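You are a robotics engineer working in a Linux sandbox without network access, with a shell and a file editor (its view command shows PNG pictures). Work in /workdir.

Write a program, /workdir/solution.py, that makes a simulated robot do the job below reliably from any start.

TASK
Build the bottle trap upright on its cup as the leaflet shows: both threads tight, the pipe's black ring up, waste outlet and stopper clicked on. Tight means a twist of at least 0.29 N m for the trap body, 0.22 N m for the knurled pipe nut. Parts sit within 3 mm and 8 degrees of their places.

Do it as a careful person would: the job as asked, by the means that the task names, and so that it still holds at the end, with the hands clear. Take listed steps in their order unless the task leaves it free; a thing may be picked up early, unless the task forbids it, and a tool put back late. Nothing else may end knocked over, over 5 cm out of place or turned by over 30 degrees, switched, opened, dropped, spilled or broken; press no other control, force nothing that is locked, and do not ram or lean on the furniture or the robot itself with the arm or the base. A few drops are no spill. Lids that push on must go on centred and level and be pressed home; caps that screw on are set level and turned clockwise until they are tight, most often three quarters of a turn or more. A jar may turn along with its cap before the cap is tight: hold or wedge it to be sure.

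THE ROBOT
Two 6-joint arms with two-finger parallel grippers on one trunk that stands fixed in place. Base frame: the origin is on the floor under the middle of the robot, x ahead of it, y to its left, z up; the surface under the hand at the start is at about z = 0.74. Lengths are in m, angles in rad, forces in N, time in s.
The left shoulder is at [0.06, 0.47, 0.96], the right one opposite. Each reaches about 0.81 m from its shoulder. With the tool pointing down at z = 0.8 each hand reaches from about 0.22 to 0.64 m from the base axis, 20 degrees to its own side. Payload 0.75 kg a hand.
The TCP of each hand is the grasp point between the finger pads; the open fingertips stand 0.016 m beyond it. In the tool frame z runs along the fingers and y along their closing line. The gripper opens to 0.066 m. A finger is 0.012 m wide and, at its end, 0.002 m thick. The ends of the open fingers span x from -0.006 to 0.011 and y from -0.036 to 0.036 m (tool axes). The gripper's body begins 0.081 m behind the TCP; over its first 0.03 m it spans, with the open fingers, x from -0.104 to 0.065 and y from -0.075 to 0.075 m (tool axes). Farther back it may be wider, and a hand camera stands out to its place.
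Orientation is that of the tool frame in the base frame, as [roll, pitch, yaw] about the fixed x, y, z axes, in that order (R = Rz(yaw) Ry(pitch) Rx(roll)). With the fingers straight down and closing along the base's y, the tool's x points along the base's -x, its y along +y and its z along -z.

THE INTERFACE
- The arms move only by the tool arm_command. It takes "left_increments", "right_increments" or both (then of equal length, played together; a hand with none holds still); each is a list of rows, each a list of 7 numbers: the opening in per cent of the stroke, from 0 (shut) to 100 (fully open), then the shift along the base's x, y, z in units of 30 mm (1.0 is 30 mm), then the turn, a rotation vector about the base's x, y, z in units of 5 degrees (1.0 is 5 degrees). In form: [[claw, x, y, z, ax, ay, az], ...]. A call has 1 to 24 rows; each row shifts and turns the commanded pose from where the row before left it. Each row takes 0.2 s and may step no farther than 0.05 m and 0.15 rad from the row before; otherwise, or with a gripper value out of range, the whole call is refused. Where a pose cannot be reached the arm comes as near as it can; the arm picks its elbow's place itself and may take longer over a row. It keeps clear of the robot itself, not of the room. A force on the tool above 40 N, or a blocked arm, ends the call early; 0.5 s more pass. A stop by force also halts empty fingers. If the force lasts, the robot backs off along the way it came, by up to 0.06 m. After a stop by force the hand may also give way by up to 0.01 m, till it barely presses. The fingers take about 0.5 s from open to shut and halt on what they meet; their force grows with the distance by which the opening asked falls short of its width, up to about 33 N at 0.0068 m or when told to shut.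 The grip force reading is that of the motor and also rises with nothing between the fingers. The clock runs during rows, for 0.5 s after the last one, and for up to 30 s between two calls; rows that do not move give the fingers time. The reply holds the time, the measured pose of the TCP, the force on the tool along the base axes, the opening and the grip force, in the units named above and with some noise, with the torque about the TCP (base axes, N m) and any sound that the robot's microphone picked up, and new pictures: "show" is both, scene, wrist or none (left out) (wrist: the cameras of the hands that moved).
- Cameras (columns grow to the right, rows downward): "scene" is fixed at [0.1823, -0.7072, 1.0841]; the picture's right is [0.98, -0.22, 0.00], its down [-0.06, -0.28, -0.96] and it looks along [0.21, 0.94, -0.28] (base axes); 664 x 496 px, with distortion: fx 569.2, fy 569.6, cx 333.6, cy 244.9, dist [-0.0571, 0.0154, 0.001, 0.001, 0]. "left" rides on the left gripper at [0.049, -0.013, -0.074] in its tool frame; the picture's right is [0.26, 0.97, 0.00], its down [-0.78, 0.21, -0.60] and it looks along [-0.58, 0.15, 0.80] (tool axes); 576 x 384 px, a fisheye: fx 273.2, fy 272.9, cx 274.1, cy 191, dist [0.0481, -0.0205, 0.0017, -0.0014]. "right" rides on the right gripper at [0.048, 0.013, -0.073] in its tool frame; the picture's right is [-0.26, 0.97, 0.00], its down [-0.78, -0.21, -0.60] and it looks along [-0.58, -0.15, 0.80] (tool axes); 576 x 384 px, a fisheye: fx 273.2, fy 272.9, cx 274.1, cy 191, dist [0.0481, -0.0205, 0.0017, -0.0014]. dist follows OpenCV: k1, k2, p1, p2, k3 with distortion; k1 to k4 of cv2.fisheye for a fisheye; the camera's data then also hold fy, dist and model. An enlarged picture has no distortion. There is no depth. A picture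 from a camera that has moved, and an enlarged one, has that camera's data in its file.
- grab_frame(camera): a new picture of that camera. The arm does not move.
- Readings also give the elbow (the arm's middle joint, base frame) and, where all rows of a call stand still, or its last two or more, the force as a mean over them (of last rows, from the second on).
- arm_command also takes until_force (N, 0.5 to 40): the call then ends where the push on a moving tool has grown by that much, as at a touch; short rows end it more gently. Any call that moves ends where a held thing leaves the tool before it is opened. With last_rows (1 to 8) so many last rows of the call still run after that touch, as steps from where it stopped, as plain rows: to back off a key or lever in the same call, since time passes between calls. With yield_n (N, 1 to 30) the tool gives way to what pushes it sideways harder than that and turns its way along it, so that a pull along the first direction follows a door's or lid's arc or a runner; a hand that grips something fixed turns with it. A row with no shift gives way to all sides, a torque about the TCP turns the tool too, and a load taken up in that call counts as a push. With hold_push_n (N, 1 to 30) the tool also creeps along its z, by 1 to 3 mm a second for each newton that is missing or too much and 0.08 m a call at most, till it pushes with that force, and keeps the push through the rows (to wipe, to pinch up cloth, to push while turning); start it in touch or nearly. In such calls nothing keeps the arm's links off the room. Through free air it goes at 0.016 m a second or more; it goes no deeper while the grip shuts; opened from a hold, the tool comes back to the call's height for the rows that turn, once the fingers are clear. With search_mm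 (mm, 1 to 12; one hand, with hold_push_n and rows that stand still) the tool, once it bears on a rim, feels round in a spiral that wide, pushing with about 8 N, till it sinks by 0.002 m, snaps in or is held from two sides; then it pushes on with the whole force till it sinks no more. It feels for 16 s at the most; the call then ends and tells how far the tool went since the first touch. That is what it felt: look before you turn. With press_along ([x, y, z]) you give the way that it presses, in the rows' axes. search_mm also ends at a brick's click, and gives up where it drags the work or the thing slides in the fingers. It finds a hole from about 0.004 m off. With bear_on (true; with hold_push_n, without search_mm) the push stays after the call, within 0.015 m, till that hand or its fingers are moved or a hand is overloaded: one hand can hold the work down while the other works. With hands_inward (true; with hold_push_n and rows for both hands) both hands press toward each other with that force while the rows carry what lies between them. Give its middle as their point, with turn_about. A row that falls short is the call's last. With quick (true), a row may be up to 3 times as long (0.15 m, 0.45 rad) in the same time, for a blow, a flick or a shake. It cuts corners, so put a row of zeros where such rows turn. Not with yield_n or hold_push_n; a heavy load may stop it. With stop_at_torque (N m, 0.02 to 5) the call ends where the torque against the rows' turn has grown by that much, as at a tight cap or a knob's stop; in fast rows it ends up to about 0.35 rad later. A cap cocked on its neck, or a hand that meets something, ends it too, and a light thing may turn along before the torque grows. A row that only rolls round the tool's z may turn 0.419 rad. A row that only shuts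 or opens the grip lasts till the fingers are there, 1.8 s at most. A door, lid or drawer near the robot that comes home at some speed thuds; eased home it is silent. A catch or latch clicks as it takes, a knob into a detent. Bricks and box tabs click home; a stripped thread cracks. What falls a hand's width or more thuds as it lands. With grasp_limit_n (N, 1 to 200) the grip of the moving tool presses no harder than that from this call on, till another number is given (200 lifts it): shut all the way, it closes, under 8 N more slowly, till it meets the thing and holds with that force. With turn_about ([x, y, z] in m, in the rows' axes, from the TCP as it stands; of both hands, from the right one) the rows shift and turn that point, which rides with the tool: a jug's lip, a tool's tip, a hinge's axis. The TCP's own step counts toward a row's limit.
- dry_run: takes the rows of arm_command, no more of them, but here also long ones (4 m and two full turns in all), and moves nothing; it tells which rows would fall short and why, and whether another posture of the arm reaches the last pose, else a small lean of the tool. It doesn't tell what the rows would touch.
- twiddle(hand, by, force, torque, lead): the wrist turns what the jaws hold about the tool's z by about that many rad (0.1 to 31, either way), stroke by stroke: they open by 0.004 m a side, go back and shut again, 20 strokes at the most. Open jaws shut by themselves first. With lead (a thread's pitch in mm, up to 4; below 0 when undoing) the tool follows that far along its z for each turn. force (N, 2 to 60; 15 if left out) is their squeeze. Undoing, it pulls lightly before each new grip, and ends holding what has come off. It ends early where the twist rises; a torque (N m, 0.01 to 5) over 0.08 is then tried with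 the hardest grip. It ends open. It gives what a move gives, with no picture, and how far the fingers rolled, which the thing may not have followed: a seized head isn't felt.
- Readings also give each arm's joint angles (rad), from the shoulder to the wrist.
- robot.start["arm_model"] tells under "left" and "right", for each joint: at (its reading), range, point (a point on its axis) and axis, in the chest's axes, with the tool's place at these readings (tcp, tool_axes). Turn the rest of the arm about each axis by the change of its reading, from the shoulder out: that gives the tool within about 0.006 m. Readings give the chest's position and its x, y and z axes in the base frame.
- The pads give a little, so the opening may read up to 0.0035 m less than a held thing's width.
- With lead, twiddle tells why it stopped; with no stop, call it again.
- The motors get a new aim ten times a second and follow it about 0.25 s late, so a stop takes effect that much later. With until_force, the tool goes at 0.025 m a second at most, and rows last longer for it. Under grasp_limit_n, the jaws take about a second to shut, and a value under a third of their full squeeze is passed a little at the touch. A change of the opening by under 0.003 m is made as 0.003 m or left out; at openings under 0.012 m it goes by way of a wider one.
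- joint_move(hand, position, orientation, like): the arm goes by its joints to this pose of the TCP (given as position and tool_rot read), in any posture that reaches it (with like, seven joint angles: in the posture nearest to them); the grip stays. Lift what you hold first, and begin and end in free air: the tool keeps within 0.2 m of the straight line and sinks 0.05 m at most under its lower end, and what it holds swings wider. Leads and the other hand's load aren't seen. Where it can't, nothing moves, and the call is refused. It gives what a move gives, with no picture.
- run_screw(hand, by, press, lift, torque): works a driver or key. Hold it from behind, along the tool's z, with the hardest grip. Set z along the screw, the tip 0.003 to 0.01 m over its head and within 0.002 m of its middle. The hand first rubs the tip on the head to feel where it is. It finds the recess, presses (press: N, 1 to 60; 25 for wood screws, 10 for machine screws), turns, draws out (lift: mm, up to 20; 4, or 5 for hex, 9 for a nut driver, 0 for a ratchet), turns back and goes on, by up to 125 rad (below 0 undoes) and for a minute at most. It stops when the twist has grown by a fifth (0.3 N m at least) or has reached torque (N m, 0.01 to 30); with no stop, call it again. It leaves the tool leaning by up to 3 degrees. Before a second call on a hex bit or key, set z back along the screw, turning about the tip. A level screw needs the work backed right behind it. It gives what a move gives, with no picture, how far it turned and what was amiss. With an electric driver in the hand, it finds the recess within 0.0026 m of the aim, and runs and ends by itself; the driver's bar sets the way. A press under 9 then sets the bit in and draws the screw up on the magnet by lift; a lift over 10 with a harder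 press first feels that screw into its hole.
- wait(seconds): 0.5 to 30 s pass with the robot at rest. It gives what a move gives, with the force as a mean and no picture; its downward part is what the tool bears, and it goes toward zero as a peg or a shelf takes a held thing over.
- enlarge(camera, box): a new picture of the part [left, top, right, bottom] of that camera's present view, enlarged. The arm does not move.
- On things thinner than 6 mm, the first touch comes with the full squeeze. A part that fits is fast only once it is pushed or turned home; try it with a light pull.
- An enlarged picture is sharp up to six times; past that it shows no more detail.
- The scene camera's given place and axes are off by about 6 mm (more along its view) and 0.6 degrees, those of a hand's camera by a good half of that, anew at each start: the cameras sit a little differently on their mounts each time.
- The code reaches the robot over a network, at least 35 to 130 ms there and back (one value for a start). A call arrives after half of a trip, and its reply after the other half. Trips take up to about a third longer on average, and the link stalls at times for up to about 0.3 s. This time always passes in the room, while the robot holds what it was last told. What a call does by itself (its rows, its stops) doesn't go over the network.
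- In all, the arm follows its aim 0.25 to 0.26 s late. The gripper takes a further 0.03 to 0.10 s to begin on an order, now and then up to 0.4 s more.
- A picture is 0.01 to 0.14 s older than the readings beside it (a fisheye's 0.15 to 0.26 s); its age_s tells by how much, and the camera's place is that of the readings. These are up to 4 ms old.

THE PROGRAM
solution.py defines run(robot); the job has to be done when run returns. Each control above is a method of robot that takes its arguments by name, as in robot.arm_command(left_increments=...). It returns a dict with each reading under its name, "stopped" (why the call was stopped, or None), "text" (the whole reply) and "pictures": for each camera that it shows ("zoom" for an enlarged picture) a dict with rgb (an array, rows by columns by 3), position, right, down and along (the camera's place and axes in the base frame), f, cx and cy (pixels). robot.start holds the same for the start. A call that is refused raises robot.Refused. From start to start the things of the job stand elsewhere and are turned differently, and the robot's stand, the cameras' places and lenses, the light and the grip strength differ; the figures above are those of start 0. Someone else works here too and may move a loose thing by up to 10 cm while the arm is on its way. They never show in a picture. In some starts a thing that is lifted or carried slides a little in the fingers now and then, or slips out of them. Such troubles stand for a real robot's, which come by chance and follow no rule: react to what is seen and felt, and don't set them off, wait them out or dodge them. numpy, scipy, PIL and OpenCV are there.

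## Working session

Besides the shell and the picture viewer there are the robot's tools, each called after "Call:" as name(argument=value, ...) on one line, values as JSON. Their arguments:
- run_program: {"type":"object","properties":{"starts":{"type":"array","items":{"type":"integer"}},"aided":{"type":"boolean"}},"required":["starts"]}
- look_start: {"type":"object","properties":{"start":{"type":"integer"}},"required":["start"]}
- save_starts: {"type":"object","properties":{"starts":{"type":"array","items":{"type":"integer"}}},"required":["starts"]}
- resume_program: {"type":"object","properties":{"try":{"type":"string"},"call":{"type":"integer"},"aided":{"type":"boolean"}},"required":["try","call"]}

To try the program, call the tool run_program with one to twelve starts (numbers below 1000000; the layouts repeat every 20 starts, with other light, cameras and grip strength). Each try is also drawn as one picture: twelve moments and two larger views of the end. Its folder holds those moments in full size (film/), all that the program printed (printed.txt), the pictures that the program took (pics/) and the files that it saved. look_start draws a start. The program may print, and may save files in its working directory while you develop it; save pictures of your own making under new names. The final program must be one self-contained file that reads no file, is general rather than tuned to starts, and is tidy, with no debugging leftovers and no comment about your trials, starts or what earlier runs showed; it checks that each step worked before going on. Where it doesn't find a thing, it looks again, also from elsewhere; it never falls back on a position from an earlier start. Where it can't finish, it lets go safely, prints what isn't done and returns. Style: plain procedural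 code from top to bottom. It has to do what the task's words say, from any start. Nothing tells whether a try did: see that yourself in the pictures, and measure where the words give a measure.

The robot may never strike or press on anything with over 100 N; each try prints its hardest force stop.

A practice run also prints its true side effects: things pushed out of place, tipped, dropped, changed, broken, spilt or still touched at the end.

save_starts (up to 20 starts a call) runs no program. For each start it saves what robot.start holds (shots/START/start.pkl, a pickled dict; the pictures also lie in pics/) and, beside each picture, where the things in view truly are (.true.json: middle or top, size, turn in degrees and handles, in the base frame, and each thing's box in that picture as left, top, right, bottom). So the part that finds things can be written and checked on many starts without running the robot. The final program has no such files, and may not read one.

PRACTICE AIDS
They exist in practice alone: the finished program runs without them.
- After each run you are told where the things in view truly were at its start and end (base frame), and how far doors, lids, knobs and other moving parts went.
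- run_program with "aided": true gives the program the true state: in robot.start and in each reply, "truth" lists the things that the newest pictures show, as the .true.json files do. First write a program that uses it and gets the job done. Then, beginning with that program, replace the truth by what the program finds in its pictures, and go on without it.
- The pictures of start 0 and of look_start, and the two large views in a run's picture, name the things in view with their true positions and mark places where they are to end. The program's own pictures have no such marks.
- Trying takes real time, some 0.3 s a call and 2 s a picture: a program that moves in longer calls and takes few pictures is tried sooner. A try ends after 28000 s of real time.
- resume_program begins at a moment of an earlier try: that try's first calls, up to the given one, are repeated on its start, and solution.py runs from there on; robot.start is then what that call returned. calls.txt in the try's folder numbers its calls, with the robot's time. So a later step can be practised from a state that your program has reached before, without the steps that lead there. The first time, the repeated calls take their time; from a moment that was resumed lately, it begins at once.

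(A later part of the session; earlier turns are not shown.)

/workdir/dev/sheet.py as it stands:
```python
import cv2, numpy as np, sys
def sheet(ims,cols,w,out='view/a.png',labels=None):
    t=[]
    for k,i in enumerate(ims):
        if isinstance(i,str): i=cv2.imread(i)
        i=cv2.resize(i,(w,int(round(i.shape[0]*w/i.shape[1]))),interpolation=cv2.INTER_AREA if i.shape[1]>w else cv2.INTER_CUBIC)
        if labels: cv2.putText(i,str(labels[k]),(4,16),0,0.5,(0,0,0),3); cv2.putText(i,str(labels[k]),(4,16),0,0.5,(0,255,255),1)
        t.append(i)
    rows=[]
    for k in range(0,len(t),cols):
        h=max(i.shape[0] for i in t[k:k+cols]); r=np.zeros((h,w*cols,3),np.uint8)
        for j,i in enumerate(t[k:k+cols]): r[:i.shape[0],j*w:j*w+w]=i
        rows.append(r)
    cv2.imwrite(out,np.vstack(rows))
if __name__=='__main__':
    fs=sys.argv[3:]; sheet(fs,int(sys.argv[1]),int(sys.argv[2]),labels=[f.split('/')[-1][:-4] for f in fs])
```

View /workdir/view/a1.png

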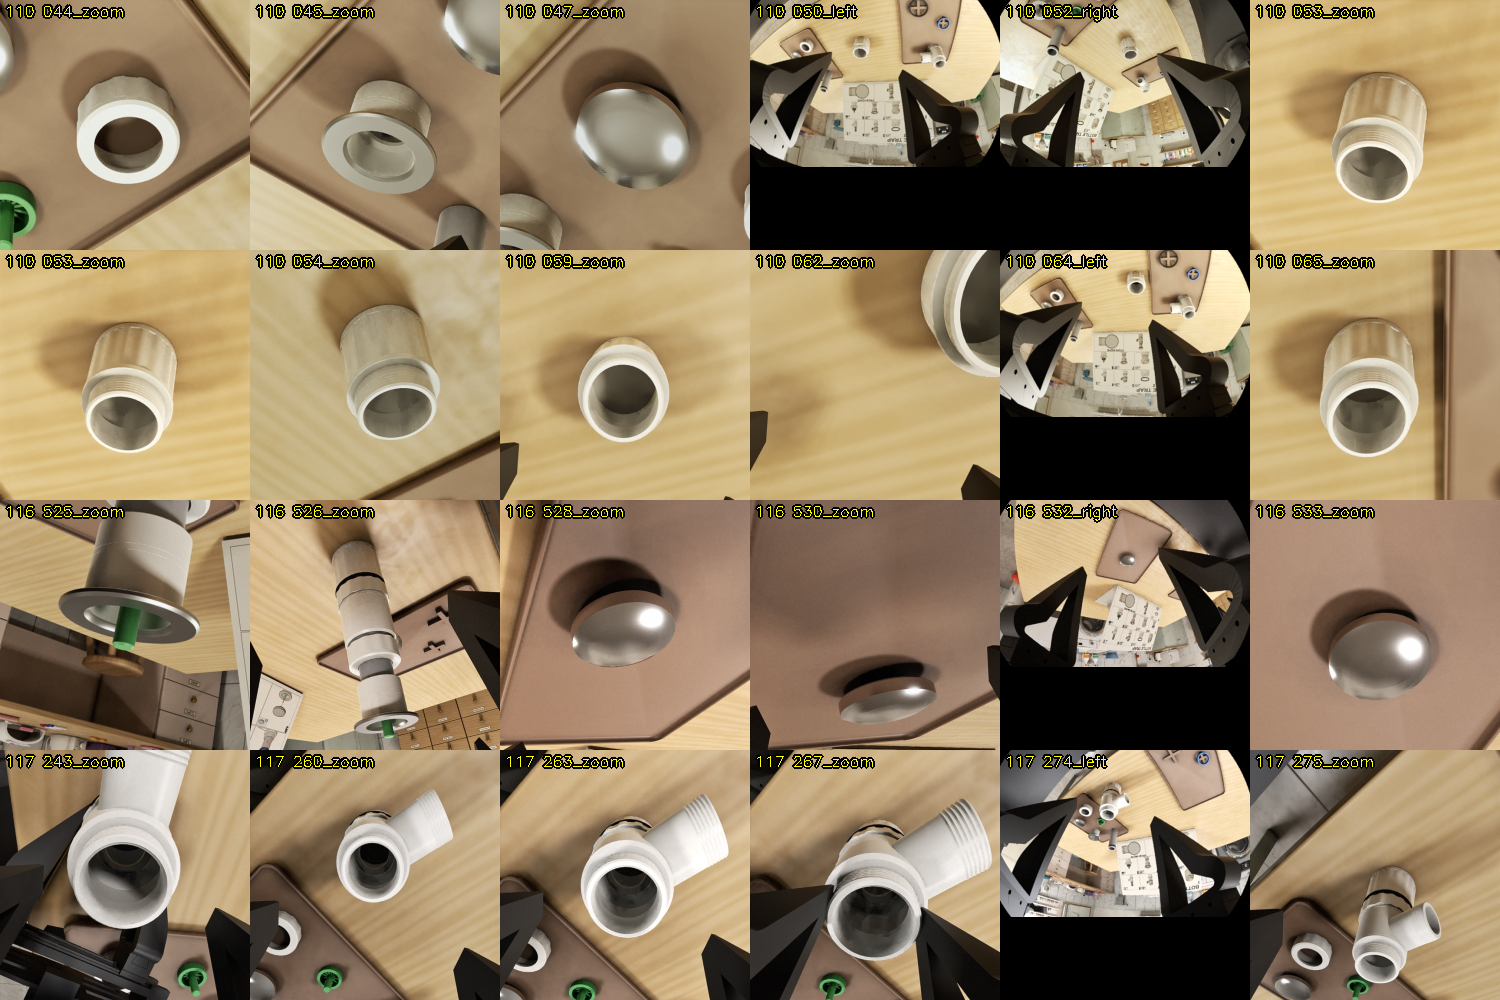

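View /workdir/view/a2.png

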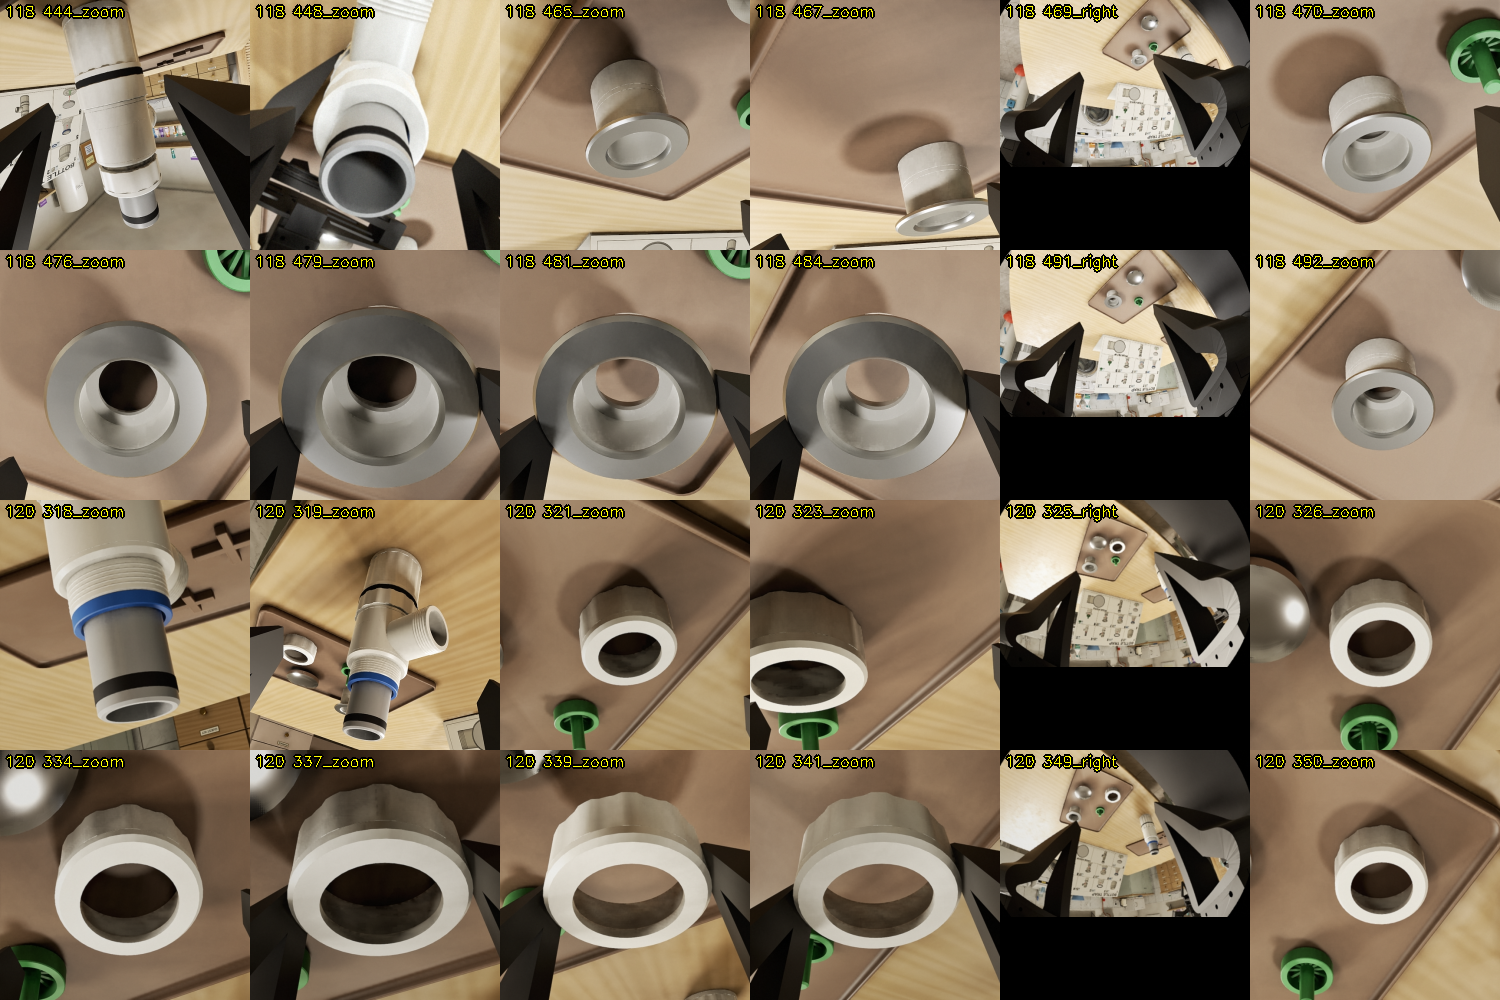

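```bash
cd /workdir && echo == 117; sed -n '222,236p' runs/056_start117/calls.txt | cut -c1-260; echo == 118; sed -n '428,441p' runs/056_start118/calls.txt | cut -c1-260; echo == 120; sed -n '290,305p' runs/056_start120/calls.txt | cut -c1-260
```

```text
== 117
222 445.0 s joint_move
223 446.8 s arm_command
224 446.8 s enlarge
225 451.6 s arm_command
226 452.8 s arm_command
227 454.4 s arm_command
228 454.4 s enlarge
229 456.4 s arm_command
230 457.9 s arm_command
231 459.7 s arm_command
232 461.3 s arm_command
233 464.1 s arm_command
234 464.2 s grab_frame
235 494.2 s enlarge
236 527.0 s arm_command
== 118
428 891.8 s enlarge
429 893.9 s arm_command
430 894.0 s enlarge
431 899.5 s arm_command
432 899.6 s enlarge
433 901.4 s arm_command
434 902.6 s arm_command
435 904.2 s arm_command
436 907.2 s arm_command
437 908.0 s joint_move
438 911.4 s arm_command
439 911.5 s grab_frame
440 933.0 s enlarge
441 957.1 s arm_command
== 120
290 569.1 s arm_command
291 570.7 s arm_command
292 570.8 s enlarge
293 573.3 s arm_command
294 573.4 s enlarge
295 579.8 s arm_command
296 579.9 s enlarge
297 582.0 s arm_command
298 583.4 s arm_command
299 585.1 s arm_command
300 589.3 s arm_command
301 590.1 s joint_move
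302 593.6 s arm_command
303 593.7 s grab_frame
304 608.8 s enlarge
305 627.0 s arm_command
```

```bash
cd /workdir && grep -n "^def " solution.py | head -150
```

```text
186:def unit(vector):
190:def heading(angle):
194:def turn(vector):
198:def turn_between(a, b):
202:def nearest_rotation(matrix):
207:def across(axis, hint):
213:def circle(axis, hint, angles):
222:def project(view, points):
236:def make_view(picture, at, axes, fingers=()):
241:def inside(view, pixels, margin=4):
246:def behind_fingers(view, points):
258:def behind_part(name, base, axis, eye, points):
282:def part_edges(name, base, axis, eye, spacing):
308:def solids(thing):
317:def in_sight(view, points, things):
325:def outline(view, thing, spacing, others=()):
332:def edge_normals(view, points, tangents):
340:def find_edges(view, pixels, normals, extent):
356:def edge_field(view, blur):
364:def edge_score(field, pixels, normals, weights=None):
370:def balance(pixels, normals):
376:def snap(view, points, tangents, centre, blur, stiffness, pull):
391:def name_of(thing):
395:def height_of(thing):
399:def middle_of(thing):
403:def lowest(thing):
407:def is_upright(thing):
411:def rest_tilts(parts):
415:def lying_poses(parts, tilts):
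425:def refine(view, thing, others=(), blurs=(5, 3, 2, 1.3, 1, 1), lean=0.05, likely_axis=None):
440:def find_spout(view, thing, others=(), near=None):
454:def fit(view, thing, others=(), span=0.012, depth=0.012, lean=0.05, tries=4):
480:def find_mount(picture, at, axes, gap):
498:def candidates(view, models, spot, extent, least, known=()):
520:def lying_fits(view, parts, spot, others):
534:def evidence(found):
540:def colour_fits(view, thing, others=()):
557:def find_tray(views, near):
578:def call(name, **arguments):
588:def reading(hand, name):
592:def set_up_arm(hand):
610:def forward(hand, q):
623:def joints(hand):
632:def pose(hand, q=None, point=TCP):
639:def solve(hand, q, point, axis, goal, goal_axis=UP):
653:def lag_terms(hand, q, way):
659:def command_for(hand, q, way=np.zeros(6)):
664:def anchor(hand):
676:def play(hand, commands):
704:def follow(hand, path, learn=True):
730:def upright(tilt):
735:def plan(hand, q, point, axis, goal, roll=None, speed=0.03):
753:def move(hand, point, axis, goal, roll=None, speed=0.03, learn=True):
758:def settle(hand, point, axis, goal, within=0.0012, within_height=0.0015, tries=3):
772:def retreat(hand, distance):
777:def withdraw(hand):
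786:def set_grip(hand, opening):
791:def pushing(hand, q, force):
798:def rolled(hand, command, angle):
802:def other(hand):
806:def reach(hand, at):
810:def outward(hand, at):
814:def pitched(out, tilt):
819:def leaning(hand, at, tilt):
823:def bare_hand(gap):
829:def hand_points(hand):
838:def clearance(points, obstacles):
849:def path_clearance(hand, path):
861:def clearest(hand, ways):
878:def straight_ways(hand, point, axis, goal, roll):
896:def posture(hand, point, goal, tool, near=None):
911:def sweep(stops, step):
920:def raised(hand, q, height):
926:def joint_ways(hand, goal):
934:def swing(hand, goal):
939:def travel(hand, point, axis, goal, roll=0.0):
949:def glide(hand, point, goal, tool, learn=True):
957:def is_parked(hand):
961:def park(hand):
970:def placed(thing, origin, axes):
976:def in_tool(hand, thing):
981:def in_room(hand, thing):
985:def standing(name, base):
989:def hand_view(hand, picture, q=None):
998:def look_at(hand, centre, radius):
1007:def look(hand, thing, margin):
1011:def calibrate_mount(hand):
1019:def calibrate_joints():
1045:def note(hand, name, found, same):
1067:def is_credible(found):
1081:def recognise(hand, name, guess, span, lying=False):
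1092:def see(hand, name, span=0.012, still=0.01):
1103:def overlook(hand, spot):
1111:def known_clouds(view, others):
1121:def search(hand, picture, name, parts, spot):
1142:def new_angle(key):
1148:def find_again(hand, thing):
1167:def survey():
1203:def holder_points(site):
1208:def in_holders_way(site, room):
1214:def table_grid(xs, ys):
1218:def beyond_trays(places):
1224:def floor_room(points):
1230:def between_arms(sites, slack=0.0):
1235:def choose_site(name):
1255:def free_spots(name, hand):
1279:def grip_of(name):
1288:def tilt_merits(name, base):
1303:def roll_merits(name, base):
1316:def angle_merits(name, base):
1323:def best_angle(name):
1331:def ease_at(name, base):
1337:def is_handy(name):
1345:def holds(hand, gap):
1349:def approach(name, grip, tilt, roll):
1370:def hold(hand, name, grip):
1378:def take(name):
1398:def check_hold(hand, span):
1408:def carry(hand, foot, speed=None, learn=True):
1418:def release(hand):
1425:def put_down(hand, foot):
1436:def approach_room(at, tool, obstacles, gap=WIDE):
1442:def hover(hand, at, tool):
1450:def underside(tool):
1455:def setting_pitch(held):
1466:def pinch_place(thing, height, tool):
1472:def best_pinch(name):
1502:def pinch(name):
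1534:def setting_pose(hand):
1555:def set_down(hand):
1574:def move_aside(name):
1579:def stand_up(name):
1596:def trap_without(*names):
1602:def watch(hand, height):
1614:def find_trap(hand, height, unsure=None):
1627:def gauge(part, trap, feet, span, trust):
1652:def shift_trap(name):
1666:def set_on(name):
1713:def inspect(name, eyes, height, span):
1719:def find_askew(hand, name):
1732:def stroke_down(name):
1744:def seated(name):
1770:def add(name):
1789:def over_trap(point, height, roll):
1800:def grip_top(name, roll):
1812:def leave_top():
1820:def twist(name, angle, force):
1828:def thread_left(name):
1841:def run_down(name):
1852:def aim_spout():
```

```bash
cd /workdir && sed -n 1340,1435p solution.py && sed -n 1570,1600p solution.py && sed -n 1650,2071p solution.py
```

```text
    if name in RINGS or attempts[name, "set down"] > 1:
        return ease > 0.1
    return ease > 0.65 or ease > 0.2 and ease > ease_at(name, free_spots(name, GRIPS[name]["hand"])[0]) - 0.2


def holds(hand, gap):
    return abs(reading(hand, "finger_gap") - gap) < min(0.004, 0.6 * gap)


def approach(name, grip, tilt, roll):
    """Bring the open fingers round a thing, looking at it on the way; tells whether it stayed in its place."""
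    hand, point, axis = grip["hand"], np.array(grip["point"]), upright(tilt)
    above = 0 if tilt else max(height_of(things[name]) - grip["height"] - 0.025, 0)
    for back, span, stray in ((0.11, 0.03, 0.04), (0.04, 0.012, 0.012)):
        thing = things[name]
        goal = thing["base"] + thing["axis"] * grip["height"]
        arms[hand]["opening"] = WIDE if back > 0.1 or tilt else grip["open"]
        travel(hand, point, axis, goal - leaning(hand, goal, tilt)[:, 2] * (back + above), roll)
        off = see(hand, name, span)
        if off is None:
            find_again(hand, thing)
        if off is None or off > stray:
            return False
    thing = things[name]
    goal = thing["base"] + thing["axis"] * grip["height"] + UP * (thing["axis"][:2] @ pose(hand)[1][:2] @ point)
    move(hand, point, axis, goal, speed=0.01)
    settle(hand, point, axis, goal)
    return True


def hold(hand, name, grip):
    """Note that a hand has gripped a thing, and see how it sits in the fingers."""
    thing = things.pop(name)
    thing.pop("seen", None)
    arms[hand].update(held={**in_tool(hand, thing), "gripped": True}, grip=grip, origin=thing["base"])
    check_hold(hand, 0.005)


def take(name):
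    """Pick a thing up in the grip in which it is put on."""
    for _ in range(6):
        stand_up(name)
        grip, angle = grip_of(name), best_angle(name)
        hand, tilt, roll = ("right", angle, 0.0) if grip["hand"] == "right" else ("left", 0.0, angle)
        if not approach(name, grip, tilt, roll):
            continue
        set_grip(hand, 0.0)
        if holds(hand, grip["gap"]):
            break
        set_grip(hand, grip["open"])
        retreat(hand, 0.05)
    else:
        raise LookupError(f"the {name} could not be gripped")
    hold(hand, name, grip)
    move(hand, arms[hand]["held"]["base"], upright(tilt), arms[hand]["origin"] + UP * 0.025, speed=0.015)
    check_hold(hand, 0.008)


def check_hold(hand, span):
    """Make sure that a thing is still in the fingers, and see where it is in them."""
    if not holds(hand, arms[hand]["grip"]["gap"]):
        raise RuntimeError(f"the {hand} hand has lost what it held")
    guess = in_room(hand, arms[hand]["held"])
    found = fit(look(hand, guess, span), guess, (), span, 0.004)
    if found["match"] > 0.5:
        arms[hand]["held"] = in_tool(hand, found)


def carry(hand, foot, speed=None, learn=True):
    """Bring the foot of what a hand holds to a place, upright; the wrist rolls against a thing that leans sideways in a tilted grip."""
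    held = arms[hand]["held"]
    x, y, _ = held["axis"]
    if speed is None:
        travel(hand, held["base"], held["axis"], foot, math.atan(-y / x) if x < -0.25 and abs(y) > 0.09 else 0.0)
    else:
        move(hand, held["base"], held["axis"], foot, speed=speed, learn=learn)


def release(hand):
    """Open a hand; gives the thing that it held, as it was let go."""
    set_grip(hand, arms[hand]["grip"]["open"])
    thing, arms[hand]["held"] = in_room(hand, arms[hand]["held"]), None
    return {key: thing[key] for key in ("parts", "base", "axis")}


def put_down(hand, foot):
    """Stand what a hand holds on the table or a tray."""
    carry(hand, foot + UP * 0.025)
    check_hold(hand, 0.008)
    carry(hand, foot + UP * 0.005, 0.01)
    carry(hand, foot - UP * 0.0015, 0.004, False)
    thing = release(hand)
    things[name_of(thing)] = {"parts": thing["parts"], "base": np.r_[thing["base"][:2], foot[2]], "axis": UP}
    retreat(hand, max(0.05, height_of(thing) - arms[hand]["grip"]["height"] + 0.01))


    attempts[name_of(thing), "set down"] += 1
    find_again(hand, thing)


def move_aside(name):
    take(name)
    put_down(GRIPS[name]["hand"], free_spots(name, GRIPS[name]["hand"])[0])


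def stand_up(name):
    """Get a part to stand upright where its own hand can take it; a neighbour that hems a fallen one in is moved first."""
    for _ in range(7):
        if is_handy(name):
            return
        middle = middle_of(things[name])
        gaps = {key: np.linalg.norm(middle_of(thing) - middle) for key, thing in things.items() if key != "cup" and is_upright(thing)}
        if name not in gaps and min(gaps.values(), default=1) < 0.09 and best_pinch(name) is None:
            move_aside(min(gaps, key=gaps.get))
        elif hand := pinch(name):
            set_down(hand)
    raise LookupError(f"the {name} could not be stood up")


# Putting parts on


def trap_without(*names):
    trap = things["cup"]
    parts = {name: height for name, height in trap["parts"].items() if name not in names}
    return {"parts": parts, "base": trap["base"], "axis": trap["axis"]}



def shift_trap(name):
    """Move the cup, with what is on it, to where both hands can work on it and the next part can be taken."""
    if not arms["left"]["held"]:
        stand_up("cup")
        state["site"] = choose_site(name)
        if np.linalg.norm(state["site"] - things["cup"]["base"]) < 0.015:
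            return True
        park("right")
        take("cup")
    put_down("left", state["site"])
    find_trap("left", height_of(things["cup"]))
    return np.linalg.norm(state["site"] - things["cup"]["base"]) < 0.015


def set_on(name):
    """Centre a held part over the trap by both cameras, lower it on and let it go."""
    hand, at, trap = GRIPS[name]["hand"], FITS_AT[name], things["cup"]
    feet, span, low = dict.fromkeys((hand, other(hand)), trap["base"]), 0.012, False
    state["snapped"] = False
    away = (in_room(hand, arms[hand]["held"])["base"] - trap["base"]) * [1, 1, 0]
    if name == "body" and np.linalg.norm(away) > 0.13:
        carry(hand, trap["base"] + unit(away) * 0.1 + UP * 0.03)
    carry(hand, trap["base"] + UP * (height_of(trap) + 0.02))
    for _ in range(12):
        if not holds(hand, GRIPS[name]["gap"]):
            raise RuntimeError(f"the {hand} hand has lost the {name}")
        felt = in_room(hand, arms[hand]["held"])["base"] - feet[hand]
        offset, seen = gauge(in_room(hand, arms[hand]["held"]), trap, feet, span, 0.02)
        if offset is None and not low:
            raise RuntimeError(f"the {name} is not seen over the trap")
        if low and at["release"] and offset is not None:
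            offset[2] = felt[2]
        elif seen:
            arms[hand]["held"] = in_tool(hand, seen)
        held, miss, span = arms[hand]["held"], math.inf if offset is None else math.hypot(*offset[:2]), 0.005
        feet[hand] = in_room(hand, held)["base"] - (felt if offset is None else offset)
        if at["release"]:
            deep = max(at["release"], at["mouth"] - 0.0055)
            if low and (miss < 0.003 or name == "body") and felt[2] < (deep + at["mouth"]) / 2:
                break
        else:
            deep = at["mouth"] + 0.002 - (TIPS - held["base"]) @ held["axis"]
            if low and miss < 0.0015 and -0.0014 < offset[2] - deep < 0.002:
                break
        low = miss < (0.0015 if at["release"] else 0.002) and offset[2] < at["mouth"] + 0.008 and not (low and at["release"])
        goal = feet[hand] + UP * (deep if low else at["mouth"] + 0.005)
        if low and at["release"]:
            path = plan(hand, joints(hand), held["base"], held["axis"], feet[hand] + UP * (at["mouth"] + 0.002), speed=0.004)
            follow(hand, path + plan(hand, path[-1], held["base"], held["axis"], goal, speed=0.003), False)
        else:
            carry(hand, goal, 0.004 if low else 0.008)
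            settle(hand, held["base"], held["axis"], goal, 0.0011, 0.0012 if low else 0.002, 3)
    else:
        raise RuntimeError(f"the {name} would not go on")
    if at["release"] and deep > at["release"]:
        carry(hand, feet[hand] + UP * at["release"], 0.007, False)
    release(hand)
    trap["parts"] = {**trap["parts"], name: at["rest"]}
    retreat(hand, 0.05)


def inspect(name, eyes, height, span):
    """The offset of a part on the trap from the trap's foot; None if it is not seen near this height."""
    trap = trap_without(name, "washer") if name == "nut" else trap_without(name)
    return gauge(standing(name, trap["base"] + UP * height), trap, dict.fromkeys(eyes, trap["base"]), span, 0.1)[0]


def find_askew(hand, name):
    """A part that hangs askew on the trap, as a hand's camera sees it; None if it is not there."""
    trap, at = trap_without(name), FITS_AT[name]
    view = look_at(hand, trap["base"] + UP * at["mouth"], 0.055)
    trap = fit(view, trap, (), 0.006, 0.004, 0.012)
    heights = np.arange(at["mouth"], max(at["rest"], at["mouth"] - 0.035), -0.008)
    axes = [unit(UP + lean * heading(angle)) for lean in (0.22, 0.45) for angle in np.arange(16) * math.pi / 8]
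    guesses = [{**standing(name, trap["base"] + UP * height), "axis": axis} for height in heights for axis in axes]
    fits = [fit(view, guess, [trap], 0.008, 0.004, 0.15) for guess in guesses]
    good = [found for found in fits if found["match"] > 0.7 and found["count"] > 120 and colour_fits(view, found, [trap])]
    return max(good, key=lambda found: found["match"], default=None)


def stroke_down(name):
    """Push a ring that has caught on its way down to its seat, with a fingertip on either side."""
    at, (radius, height) = FITS_AT[name], EXTENTS[name]
    arms["left"]["opening"] = 2 * radius - 0.0045
    foot = over_trap(TIP_MIDDLE, at["mouth"] + 0.025, 0.0)
    move("left", TIP_MIDDLE, upright(0), foot + UP * (at["mouth"] + 0.008), speed=0.008)
    settle("left", TIP_MIDDLE, upright(0), foot + UP * (at["mouth"] + 0.008), 0.0008)
    move("left", TIP_MIDDLE, upright(0), foot + UP * (at["rest"] + height + 0.003), speed=0.003, learn=False)
    set_grip("left", WIDE)
    retreat("left", 0.06)


def seated(name):
    """Whether a part that was let go has come to rest in its place; if not, it is helped down or found again."""
    hand, at = GRIPS[name]["hand"], FITS_AT[name]
    watch(hand, at["mouth"])
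    for height in np.linspace(at["rest"], at["mouth"], 2 + int((at["mouth"] - at["rest"]) / 0.022)):
        offset = inspect(name, (hand, other(hand)), height, 0.012)
        if offset is not None:
            break
    if offset is not None and offset[2] < at["rest"] + at["slack"] and math.hypot(*offset[:2]) < 0.005:
        things["cup"]["parts"] = {**things["cup"]["parts"], name: offset[2] if name in THREADS else at["rest"]}
        see(hand, "cup", 0.01, 0.0)
        return True
    foot = things["cup"]["base"]
    seen = find_askew(hand, name) or (None if offset is None else standing(name, foot + offset))
    if seen and not at["release"] and seen["base"][2] - foot[2] < at["mouth"] - 0.002:
        stroke_down(name)
        return False
    things["cup"] = trap_without(name)
    fallen.add(name)
    if seen:
        things[name] = seen
    else:
        find_again(hand, standing(name, foot))
    return False


def add(name):
    """Put a part on the trap; one that will not go on is set down and gripped anew."""
    hand = GRIPS[name]["hand"]
    if name in things:
        achieve(shift_trap, name)
        take(name)
    find_trap(other(hand), FITS_AT[name]["mouth"], name)
    if arms[hand]["held"]:
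        attempts[name, "set on"] += 1
        if attempts[name, "set on"] % 4 == 0 or not between_arms(things["cup"]["base"], 0.015):
            put_down(hand, free_spots(name, hand)[0])
            return False
        set_on(name)
    return seated(name)


# Screwing and clicking


def over_trap(point, height, roll):
    """Bring the left fingertips over the trap's axis at this height; gives the foot of that axis as their camera sees it."""
    trap = things["cup"]
    travel("left", point, upright(0), trap["base"] + UP * height, roll)
    level = min(height, height_of(trap)) - 0.01
    found = fit(look_at("left", trap["base"] + UP * level, 0.05), trap, (), 0.007, 0.004, 0.02)
    if found["match"] < 0.42:
        raise RuntimeError("the trap is not seen under the hand")
    return np.r_[(found["base"] + found["axis"] * level)[:2], found["base"][2]]


def grip_top(name, roll):
    """Take the body by its neck, or the nut, from above; gives the joint angles at which the left hand is upright there."""
    foot = things["cup"]["parts"][name]
    goal = over_trap(TIPS, foot + EXTENTS[name][1] + 0.008, roll) + UP * (foot + THREADS[name]["height"])
    move("left", TIPS, upright(0), goal, speed=0.008)
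    settle("left", TIPS, upright(0), goal, 0.001)
    set_grip("left", 0.0)
    if not holds("left", THREADS[name]["gap"]):
        raise RuntimeError(f"the {name} is not between the fingers")
    return solve("left", joints("left"), TIPS, upright(0), pose("left", None, TIPS)[0])


def leave_top():
    """Take the push off the part that was turned and let it go, noting where the trap now stands."""
    play("left", [command_for("left", joints("left"))] * 2)
    things["cup"] = {"parts": things["cup"]["parts"], "base": np.r_[pose("left", None, TIPS)[0][:2], TABLE], "axis": UP}
    set_grip("left", WIDE)
    retreat("left", 0.02)


def twist(name, angle, force):
    """Turn a part clockwise while pressing the trap on the table, whose friction keeps the cup still until the thread is snug."""
    command = pushing("left", grip_top(name, -STROKE / 2), force)
    count = int(angle / 0.13) + 1
    play("left", [rolled("left", command, angle * np.clip(step / count, 0, 1)) for step in range(-1, count + 4)])
    leave_top()


def thread_left(name):
    """How far a part has still to sink on its thread."""
    home = FITS_AT[name]["home"]
    watch("right", home)
    for _ in range(2):
        offset = inspect(name, ("right",), things["cup"]["parts"][name], 0.007)
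        if offset is not None:
            things["cup"]["parts"][name] = offset[2]
            return offset[2] - home
        find_trap("right", home)
    raise RuntimeError(f"the {name} is not seen on the trap")


def run_down(name):
    """Turn a part until it sinks no farther on its thread."""
    left = thread_left(name)
    for _ in range(9):
        twist(name, STROKE, 14 if name == "body" else 12)
        before, left = left, thread_left(name)
        if left < 0.0018 and before - left < 0.5 * PITCH * STROKE / (2 * math.pi):
            return
    raise RuntimeError(f"the {name} does not run down its thread")


def aim_spout():
    """Spin the snug trap until its spout, seen from above, points away from the hand that is to hold the cup."""
    for _ in range(4):
        trap = things["cup"]
        travel("left", TCP, upright(0), trap["base"] + UP * 0.27)
        view = look("left", trap, 0.0)
        spout, away = find_spout(view, fit(view, trap, (), 0.008, 0.004, 0.012)), outward("right", trap["base"])
        angle = (math.atan2(np.cross(away, spout)[2], away @ spout) - 0.3) % (2 * math.pi)
        if angle < 1.0 or angle > 2 * math.pi - 0.9:
            return
        twist("nut" if "nut" in trap["parts"] else "body", angle, 7)
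    raise RuntimeError("the spout could not be turned away")


def make_room():
    """Move the parts aside that stand where the hand is to hold the cup."""
    if arms["right"]["held"]:
        put_down("right", arms["right"]["origin"])
    for name in in_holders_way(things["cup"]["base"], 0.003):
        move_aside(name)
        attempts.clear()


def hold_cup():
    """Take the cup from the side with the right hand."""
    axis = upright(HOLD_TILT)
    for back in (0.13, 0.055):
        goal = things["cup"]["base"] + UP * HOLD_HEIGHT
        travel("right", HOLD_POINT, axis, goal - leaning("right", goal, HOLD_TILT)[:, 2] * back)
        if see("right", "cup", 0.01, 0.004) is None:
            raise RuntimeError("the trap is not seen")
    goal = things["cup"]["base"] + UP * HOLD_HEIGHT
    move("right", HOLD_POINT, axis, goal, speed=0.01)
    settle("right", HOLD_POINT, axis, goal, 0.0015, 0.002)
    set_grip("right", 0.0)
    if not holds("right", 2 * PROFILES["cup"][2, 0]):
        raise RuntimeError("the cup is not between the fingers")


def free_roll(name):
    """The roll of the left wrist from which it can turn a little way without meeting the hand that holds the cup."""
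    goal = things["cup"]["base"] + UP * (things["cup"]["parts"][name] + THREADS[name]["height"])
    rolls = np.arange(-2.9, 2.95, 0.1)
    q = solve("left", np.r_[joints("left")[:5], 0], TIPS, upright(0), goal)
    gaps = path_clearance("left", [rolled("left", np.r_[q[:5], -arms["left"]["offset"][5]], roll) for roll in rolls])[:, 1]
    return rolls[np.argmax([gaps[k:k + 7].min() for k in range(len(rolls) - 7)])]


def tighten(name):
    """Hold the cup and twist a snug part home; gives the greatest twist that the wrist read."""
    goal = THREADS[name]["twist"] + 0.12
    hold_cup()
    roll, peak = free_roll(name), 0.0
    for _ in range(3):
        command, angle, torque = pushing("left", grip_top(name, roll), 4), 0.0, 0.0
        while angle < 0.6 and torque < goal:
            angle += np.clip((goal + 0.03 - torque) / 4, 0.012, 0.07)
            play("left", [rolled("left", command, angle)] * 4)
            torque = abs(reading("left", "moment")[2])
            peak = max(peak, torque)
        leave_top()
        if peak >= goal:
            break
    retreat("left", 0.08)
    set_grip("right", WIDE)
    retreat("right", 0.09)
    return peak


def screw(name):
    """Screw the body or the nut tight."""
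    make_room()
    find_trap("right", FITS_AT[name]["home"])
    run_down(name)
    aim_spout()
    peak = tighten(name)
    if peak < THREADS[name]["twist"] + 0.06:
        return False
    print(f"The {name} is tightened with {peak:.2f} N m.")
    things["cup"]["parts"][name] = FITS_AT[name]["home"]
    return True


def press(name):
    """Press a part straight down with the left fingertips until it clicks."""
    point, at = TIP_MIDDLE, FITS_AT[name]
    top = at["rest"] + EXTENTS[name][1]
    if not state["snapped"]:
        find_trap("right", at["mouth"])
        arms["left"]["opening"] = CLICKS[name]
        goal = over_trap(point, top + 0.025, 0.0) + UP * top
        move("left", point, upright(0), goal + UP * 0.004, speed=0.01)
        settle("left", point, upright(0), goal + UP * 0.004, 0.001, 0.002)
        move("left", point, upright(0), goal, speed=0.004, learn=False)
        q = solve("left", joints("left"), point, upright(0), np.r_[goal[:2], pose("left", None, point)[0][2]])
        for force in range(4, 49, 4):
            play("left", [pushing("left", q, force)] * 4)
            if state["snapped"]:
                break
        retreat("left", 0.04)
    if state["snapped"]:
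        things["cup"]["parts"][name] = at["home"]
    return state["snapped"]


# The job


def offset_held(hand):
    """How far the foot of what a hand holds lies from the trap's axis, and how high."""
    offset = in_room(hand, arms[hand]["held"])["base"] - {**missing, **things}["cup"]["base"]
    return math.hypot(*offset[:2]), offset[2]


def recover():
    """After a mishap, get the hands clear and find again what is lost. A part that has reached its thread is let go there,
    and one that is lost over the trap is first looked for on it."""
    for hand, arm in arms.items():
        name = arm["held"] and name_of(arm["held"])
        aside, height = offset_held(hand) if name in FITS_AT else (math.inf, 0)
        if name and holds(hand, arm["grip"]["gap"]) and not (name in THREADS and aside < 0.006 and height < FITS_AT[name]["rest"] + 0.003):
            if "point" in arm["grip"]:
                carry(hand, in_room(hand, arm["held"])["base"] + UP * 0.02, 0.01)
            else:
                set_down(hand)
            continue
        if name:
            lost = release(hand)
            fallen.add(name)
            if aside < 0.015 and "cup" in things:
                things["cup"]["parts"] = {**things["cup"]["parts"], name: FITS_AT[name]["rest"]}
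            else:
                missing[name] = lost
        else:
            set_grip(hand, WIDE)
        if pose(hand)[0][2] < TABLE + 0.25:
            withdraw(hand)
        arm["opening"] = WIDE
    for name, thing in list(missing.items()):
        find_again(GRIPS[name]["hand"], thing)


def achieve(action, *arguments):
    """Try a step until it is seen to have worked, getting the hands clear after a mishap."""
    mishap = None
    for _ in range(11):
        try:
            if mishap:
                recover()
            mishap = None
            if action(*arguments):
                return
        except (RuntimeError, ValueError, state["robot"].Refused) as trouble:
            mishap = trouble
    raise LookupError(mishap or "it did not work")


def put_back(hand):
    if arms[hand]["held"] and "point" in arms[hand]["grip"]:
        put_down(hand, arms[hand]["origin"])
    elif arms[hand]["held"]:
        set_down(hand)


def let_go(hand):
    if arms[hand]["held"] or reading(hand, "grasp_force") > 5 or pose(hand)[0][2] < TABLE + 0.1:
        arms[hand]["held"] = None
        set_grip(hand, WIDE)
        withdraw(hand)


def clear_hands():
    """Put back what a hand still holds, and take both hands away."""
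    for hand, step in itertools.product(HANDS, (put_back, let_go, park)):
        try:
            step(hand)
        except (RuntimeError, LookupError, ValueError, state["robot"].Refused) as trouble:
            print(f"Trouble in clearing the {hand} hand: {trouble}.")


def set_up(robot):
    """Start afresh with this robot, and calibrate its hand cameras."""
    for store in (state, things, missing, fallen, attempts):
        store.clear()
    state.update(robot=robot, reading=robot.start)
    for hand in HANDS:
        set_up_arm(hand)
    for hand in HANDS:
        anchor(hand)
        calibrate_mount(hand)


def run(robot):
    """Take the steps of the leaflet in their order, and say what is not done."""
    set_up(robot)
    steps = [
        ("find the parts", survey),
        ("put on the seal", add, "seal"),
        ("put on the body", add, "body"),
        ("screw the body tight", screw, "body"),
        ("put in the pipe", add, "pipe"),
        ("put on the washer", add, "washer"),
        ("put on the nut", add, "nut"),
        ("screw the nut tight", screw, "nut"),
        ("put on the outlet", add, "outlet"),
        ("click the outlet home", press, "outlet"),
        ("put in the sieve", add, "sieve"),
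        ("put on the stopper", add, "stopper"),
        ("click the stopper home", press, "stopper"),
    ]
    while steps:
        try:
            achieve(*steps[0][1:])
        except LookupError as trouble:
            print(f"Stopped because {trouble}. Not done: {', '.join(step[0] for step in steps)}.")
            break
        steps.pop(0)
    else:
        print("The bottle trap is built.")
    clear_hands()
```

```bash
cd /workdir && sed -n 1500,1572p solution.py && sed -n 1100,1165p solution.py; echo == 118; sed -n '416,445p' runs/056_start118/calls.txt | cut -c1-260;  echo == 120; sed -n '279,308p' runs/056_start120/calls.txt | cut -c1-260
```

```text
def pinch(name):
    """Pick a part up however it lies; gives the hand that holds it, or None if that is to be tried anew."""
    way = best_pinch(name)
    if way is None:
        raise RuntimeError(f"the {name} lies where no hand can take it")
    hand, grip, tool, q = way
    attempts[grip["key"]] += 1
    park(other(hand))
    arms[hand]["opening"] = WIDE
    swing(hand, q)
    for back, span in ((0.035, 0.025), (0.0, 0.012)):
        thing = things[name]
        off = see(hand, name, span)
        if off is None or off > span:
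            find_again(hand, thing)
            return None
        tool = turn(np.cross(thing["axis"], things[name]["axis"])) @ tool
        goal = pinch_place(things[name], grip["height"], tool) - tool[:, 2] * back
        arms[hand]["opening"] = grip["open"]
        glide(hand, PINCH_POINT, goal, tool)
    for _ in range(2):
        if np.linalg.norm(pose(hand, None, PINCH_POINT)[0] - goal) > 0.0015:
            glide(hand, PINCH_POINT, goal, tool)
    set_grip(hand, 0.0)
    if not holds(hand, grip["gap"]):
        raise RuntimeError(f"the {name} is not between the fingers")
    hold(hand, name, grip)
    glide(hand, PINCH_POINT, goal + UP * 0.03, tool)
    check_hold(hand, 0.008)
    return hand


def setting_pose(hand):
    """A free spot, the tool axes with which a hand can set what it has pinched on it, and a posture above it.
    A part that cannot be stood up in this grip is laid, if it can be, so that the hand can come at it from its top."""
    held = arms[hand]["held"]
    pitch, spots = setting_pitch(held), free_spots(name_of(held), hand)
    stands = held["axis"] @ upright(pitch) > 0.98
    for choice, room, count in ((spots[:60], 0.015, 1 if stands else 2), (spots, 0.006, 1)):
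        for spot in choice:
            out = outward(hand, spot)
            tools = [pitched(turn(UP * angle) @ out, pitch) for angle in np.radians(np.arange(0, 360, 30))]
            for tool in sorted(tools, key=lambda tool: (0.2 * tool[:, 0] - tool[:, 2]) @ out if stands else abs(tool[:, 2] @ out)):
                tool = turn(np.cross(tool @ held["axis"], UP)) @ tool if stands else tool
                thing = placed(held, TCP, tool)
                at = spot - middle_of(thing) * [1, 1, 0] - UP * lowest(thing)
                visits = [(at, tool), (spot + UP * 0.02, pitched(across(UP, thing["axis"])[0], -0.7))][:count]
                clear = all(approach_room(*visit, things.values(), arms[hand]["grip"]["open"]) > room for visit in visits)
                if clear and floor_room(at + HAND_BODY @ tool.T) > room and all(hover(hand, *visit) is not None for visit in visits):
                    return spot, tool, posture(hand, TCP, at + UP * 0.025, tool, hover(hand, at, tool))
    raise LookupError(f"there is no room to set the {name_of(held)} down")


def set_down(hand):
    """Set a pinched part down as nearly upright as the grip allows; where the hand gets no lower, it is let go there."""
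    spot, tool, q = setting_pose(hand)
    swing(hand, q)
    check_hold(hand, 0.008)
    thing = in_room(hand, arms[hand]["held"])
    tool = turn(np.cross(thing["axis"], UP)) @ pose(hand)[1] if is_upright(thing) else tool
    thing = placed(arms[hand]["held"], TCP, tool)
    at = spot - middle_of(thing) * [1, 1, 0] - UP * lowest(thing)
    with contextlib.suppress(RuntimeError):
        glide(hand, TCP, at + UP * 0.005, tool)
        glide(hand, TCP, at - UP * 0.001, tool, False)
    thing = things[name_of(thing)] = release(hand)
    glide(hand, TCP, at - tool[:, 2] * 0.06 + UP * 0.01, tool)
    fallen.add(name_of(thing))
    attempts[name_of(thing), "set down"] += 1
    find_again(hand, thing)

    return off


def overlook(hand, spot):
    """Take a hand to where its camera has a wide view round a spot on the table, and take a picture."""
    spot = np.r_[spot[:2], TABLE]
    back = max(np.clip(reach(hand, spot) - 0.25, -0.05, 0.17), reach(hand, spot) - 0.58)
    travel(hand, TCP, upright(math.atan((back + 0.065) / 0.34) - 0.27), spot - outward(hand, spot) * back + UP * 0.28)
    return call("grab_frame", camera=hand)["pictures"][hand]


def known_clouds(view, others):
    """Clouds of points that cover some things and the rims of the trays."""
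    clouds = [part_edges(*solid, view["at"], 0.004)[0] for thing in others for solid in solids(thing)]
    for middle, axes in state.get("trays", ()):
        corners = middle + np.array([[1, 1], [1, -1], [-1, -1], [-1, 1]]) * TRAY_HALF @ axes
        for rim in np.linspace(corners, np.roll(corners, 1, 0), 8, axis=1):
            clouds += [rim[k:k + 2] for k in range(7)]
    return clouds


def search(hand, picture, name, parts, spot):
    """Find a thing in a wide picture that a hand has just taken, and make sure of it by an enlarged one."""
    view, others, lying = hand_view(hand, picture), [thing for key, thing in things.items() if key != name], name in fallen
    if lying:
        guesses = candidates(view, lying_poses(parts, rest_tilts(parts)), spot, 0.2, 0.2, known_clouds(view, others))
        guesses = [guess for guess in guesses if any(reach(owner, middle_of(guess)) < REACH[owner] + 0.02 for owner in HANDS)]
    else:
        guesses = candidates(view, [{"parts": parts, "base": UP * FLOORS[name], "axis": UP}], spot, 0.28, 0.25)
    taken, tries = [middle_of(thing) - view["at"] for thing in others], 4 if lying else 3
    for guess in guesses:
        ray = middle_of(guess) - view["at"]
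        if tries and all(np.linalg.norm(np.cross(unit(ray), known)) > 0.028 for known in taken):
            found = recognise(hand, name, guess, 0.035 if lying else 0.022, lying)
            if found is not None:
                note(hand, name, found, False)
                return True
            taken.append(ray)
            tries -= 1
    return False


def new_angle(key):
    """A small step aside, a different one for each search but the first, so that no search repeats the views of another."""
    attempts[key] += 1
    return 0.04 * (attempts[key] > 1) * heading(2.4 * attempts[key] - 2.4)[:2]


def find_again(hand, thing):
    """Search for a thing that is not where it was, first round its last place; if it is not seen standing, it may have fallen over."""
    name = name_of(thing)
    things.pop(name, None)
    missing[name] = thing
    eyes = [eye for eye in (hand, other(hand)) if not arms[eye]["held"]]
    for wide in (True, True) if name in fallen else (False, True, True):
        aside = new_angle(name)
        spots = thing["base"][:2] + aside + np.array([[0, 0], [-0.06, 0.08], [-0.06, -0.08], [0.08, 0]])
        places = [(eye, spot) for spot in spots for eye in [eye for eye in eyes if reach(eye, spot) < 0.75][:1]]
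        places += [(eye, spot + aside) for eye in eyes for spot in SURVEY[eye] if wide]
        for eye, spot in places:
            if search(eye, overlook(eye, spot), name, thing["parts"], spot):
                del missing[name]
                return
        fallen.add(name)
    raise LookupError(f"the {name} is not to be found")

== 118
416 858.3 s enlarge
417 862.9 s arm_command
418 863.0 s grab_frame
419 864.1 s enlarge
420 873.5 s arm_command
421 879.0 s arm_command
422 882.1 s arm_command
423 882.2 s enlarge
424 886.9 s arm_command
425 887.0 s enlarge
426 890.1 s arm_command
427 891.7 s arm_command
428 891.8 s enlarge
429 893.9 s arm_command
430 894.0 s enlarge
431 899.5 s arm_command
432 899.6 s enlarge
433 901.4 s arm_command
434 902.6 s arm_command
435 904.2 s arm_command
436 907.2 s arm_command
437 908.0 s joint_move
438 911.4 s arm_command
439 911.5 s grab_frame
440 933.0 s enlarge
441 957.1 s arm_command
442 957.2 s enlarge
443 961.8 s arm_command
444 961.9 s enlarge
445 964.9 s arm_command
== 120
279 539.2 s enlarge
280 543.8 s arm_command
281 544.0 s grab_frame
282 544.9 s enlarge
283 550.7 s joint_move
284 553.4 s arm_command
285 558.9 s arm_command
286 560.3 s arm_command
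287 560.4 s enlarge
288 565.5 s arm_command
289 565.6 s enlarge
290 569.1 s arm_command
291 570.7 s arm_command
292 570.8 s enlarge
293 573.3 s arm_command
294 573.4 s enlarge
295 579.8 s arm_command
296 579.9 s enlarge
297 582.0 s arm_command
298 583.4 s arm_command
299 585.1 s arm_command
300 589.3 s arm_command
301 590.1 s joint_move
302 593.6 s arm_command
303 593.7 s grab_frame
304 608.8 s enlarge
305 627.0 s arm_command
306 627.1 s enlarge
307 631.5 s arm_command
308 631.6 s enlarge
```

```bash
cd /workdir && ls runs/056_start117/film runs/056_start117/pics | tr '\n' ' ' | cut -c1-3000; echo; sed -n '214,262p' runs/056_start117/calls.txt | tr '\n' ';'; python3 - <<'E'
import sys,glob; sys.path.insert(0,'dev')
from sheet import sheet
fs=sorted(glob.glob('runs/056_start117/pics/*.png'))
sel=[f for f in fs if 255<=int(f.split('/')[-1][:3])<=310][:12]
sheet(sel,6,250,labels=[f.split('/')[-1][:-4] for f in sel])
E
cp view/a.png view/a1.png
```

```text
runs/056_start117/film: 00_0s.png 01_39s.png 02_81s.png 03_124s.png 04_181s.png 05_261s.png 06_373s.png 07_527s.png 08_734s.png 09_862s.png 10_1008s.png 11_1151s.png  runs/056_start117/pics: 000_left.json 000_left.png 000_right.json 000_right.png 000_scene.json 000_scene.png 002_zoom.json 002_zoom.png 004_zoom.json 004_zoom.png 007_left.json 007_left.png 008_zoom.json 008_zoom.png 009_zoom.json 009_zoom.png 010_zoom.json 010_zoom.png 012_zoom.json 012_zoom.png 013_zoom.json 013_zoom.png 016_left.json 016_left.png 017_zoom.json 017_zoom.png 018_zoom.json 018_zoom.png 020_zoom.json 020_zoom.png 021_zoom.json 021_zoom.png 024_right.json 024_right.png 025_zoom.json 025_zoom.png 026_zoom.json 026_zoom.png 027_zoom.json 027_zoom.png 028_zoom.json 028_zoom.png 030_zoom.json 030_zoom.png 031_zoom.json 031_zoom.png 034_right.json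 034_right.png 035_zoom.json 035_zoom.png 036_zoom.json 036_zoom.png 038_zoom.json 038_zoom.png 039_zoom.json 039_zoom.png 040_zoom.json 040_zoom.png 043_left.json 043_left.png 045_right.json 045_right.png 046_zoom.json 046_zoom.png 047_zoom.json 047_zoom.png 052_zoom.json 052_zoom.png 055_zoom.json 055_zoom.png 060_zoom.json 060_zoom.png 062_zoom.json 062_zoom.png 064_zoom.json 064_zoom.png 073_zoom.json 073_zoom.png 076_zoom.json 076_zoom.png 078_zoom.json 078_zoom.png 084_zoom.json 084_zoom.png 086_zoom.json 086_zoom.png 089_zoom.json 089_zoom.png 091_zoom.json 091_zoom.png 092_zoom.json 092_zoom.png 095_zoom.json 095_zoom.png 096_zoom.json 096_zoom.png 101_zoom.json 101_zoom.png 102_zoom.json 102_zoom.png 108_zoom.json 108_zoom.png 109_zoom.json 109_zoom.png 110_zoom.json 110_zoom.png 112_zoom.json 112_zoom.png 115_zoom.json 115_zoom.png 118_zoom.json 118_zoom.png 120_zoom.json 120_zoom.png 121_zoom.json 121_zoom.png 125_zoom.json 125_zoom.png 126_zoom.json 126_zoom.png 128_zoom.json 128_zoom.png 129_zoom.json 129_zoom.png 132_zoom.json 132_zoom.png 133_zoom.json 133_zoom.png 138_zoom.json 138_zoom.png 139_zoom.json 139_zoom.png 140_zoom.json 140_zoom.png 142_zoom.json 142_zoom.png 143_zoom.json 143_zoom.png 147_zoom.json 147_zoom.png 158_zoom.json 158_zoom.png 165_zoom.json 165_zoom.png 176_zoom.json 176_zoom.png 182_zoom.json 182_zoom.png 193_zoom.json 193_zoom.png 199_zoom.json 199_zoom.png 210_zoom.json 210_zoom.png 211_zoom.json 211_zoom.png 212_zoom.json 212_zoom.png 217_zoom.json 217_zoom.png 220_zoom.json 220_zoom.png 235_zoom.json 235_zoom.png 237_zoom.json 237_zoom.png 239_zoom.json 239_zoom.png 243_zoom.json 243_zoom.png 260_zoom.json 260_zoom.png 263_zoom.json 263_zoom.png 267_zoom.json 267_zoom.png 274_left.json 274_left.png 275_zoom.json 275_zoom.png 279_zoom.json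 279_zoom.png 281_zoom.json 281_zoom.png 286_zoom.json 286_zoom.png 288_zoom.json 288_zoom.png 290_zoom.json 290_zoom.png 298_zoom.json 298_zoom.png 300_zoom.json 300_zoom.png 302_zoom.json 302_zoom.png 306_zoom.json 306_zoom.png 308_zoom.json 308_zoom.png 309_zoom.json 309_zoom.png 311_zoom.json 311_zoom.png 312_zoom.json 312_zoom.png 314_zoom.json 314_

214 422.7 s arm_command;215 424.2 s arm_command;216 426.6 s arm_command;217 427.9 s joint_move;218 433.3 s arm_command;219 435.3 s arm_command;220 438.3 s arm_command;221 438.4 s enlarge;222 445.0 s joint_move;223 446.8 s arm_command;224 446.8 s enlarge;225 451.6 s arm_command;226 452.8 s arm_command;227 454.4 s arm_command;228 454.4 s enlarge;229 456.4 s arm_command;230 457.9 s arm_command;231 459.7 s arm_command;232 461.3 s arm_command;233 464.1 s arm_command;234 464.2 s grab_frame;235 494.2 s enlarge;236 527.0 s arm_command;237 527.1 s enlarge;238 533.9 s arm_command;239 534.0 s enlarge;240 537.7 s arm_command;241 538.8 s arm_command;242 540.0 s arm_command;243 541.6 s arm_command;244 541.6 s enlarge;245 543.6 s arm_command;246 543.7 s enlarge;247 545.8 s arm_command;248 545.8 s enlarge;249 547.9 s arm_command;250 549.5 s arm_command;251 551.1 s arm_command;252 552.9 s arm_command;253 553.6 s joint_move;254 556.4 s arm_command;255 556.5 s enlarge;256 562.8 s arm_command;257 562.8 s enlarge;258 566.6 s arm_command;259 566.6 s enlarge;260 569.4 s arm_command;261 570.5 s arm_command;262 572.1 s arm_command;
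```

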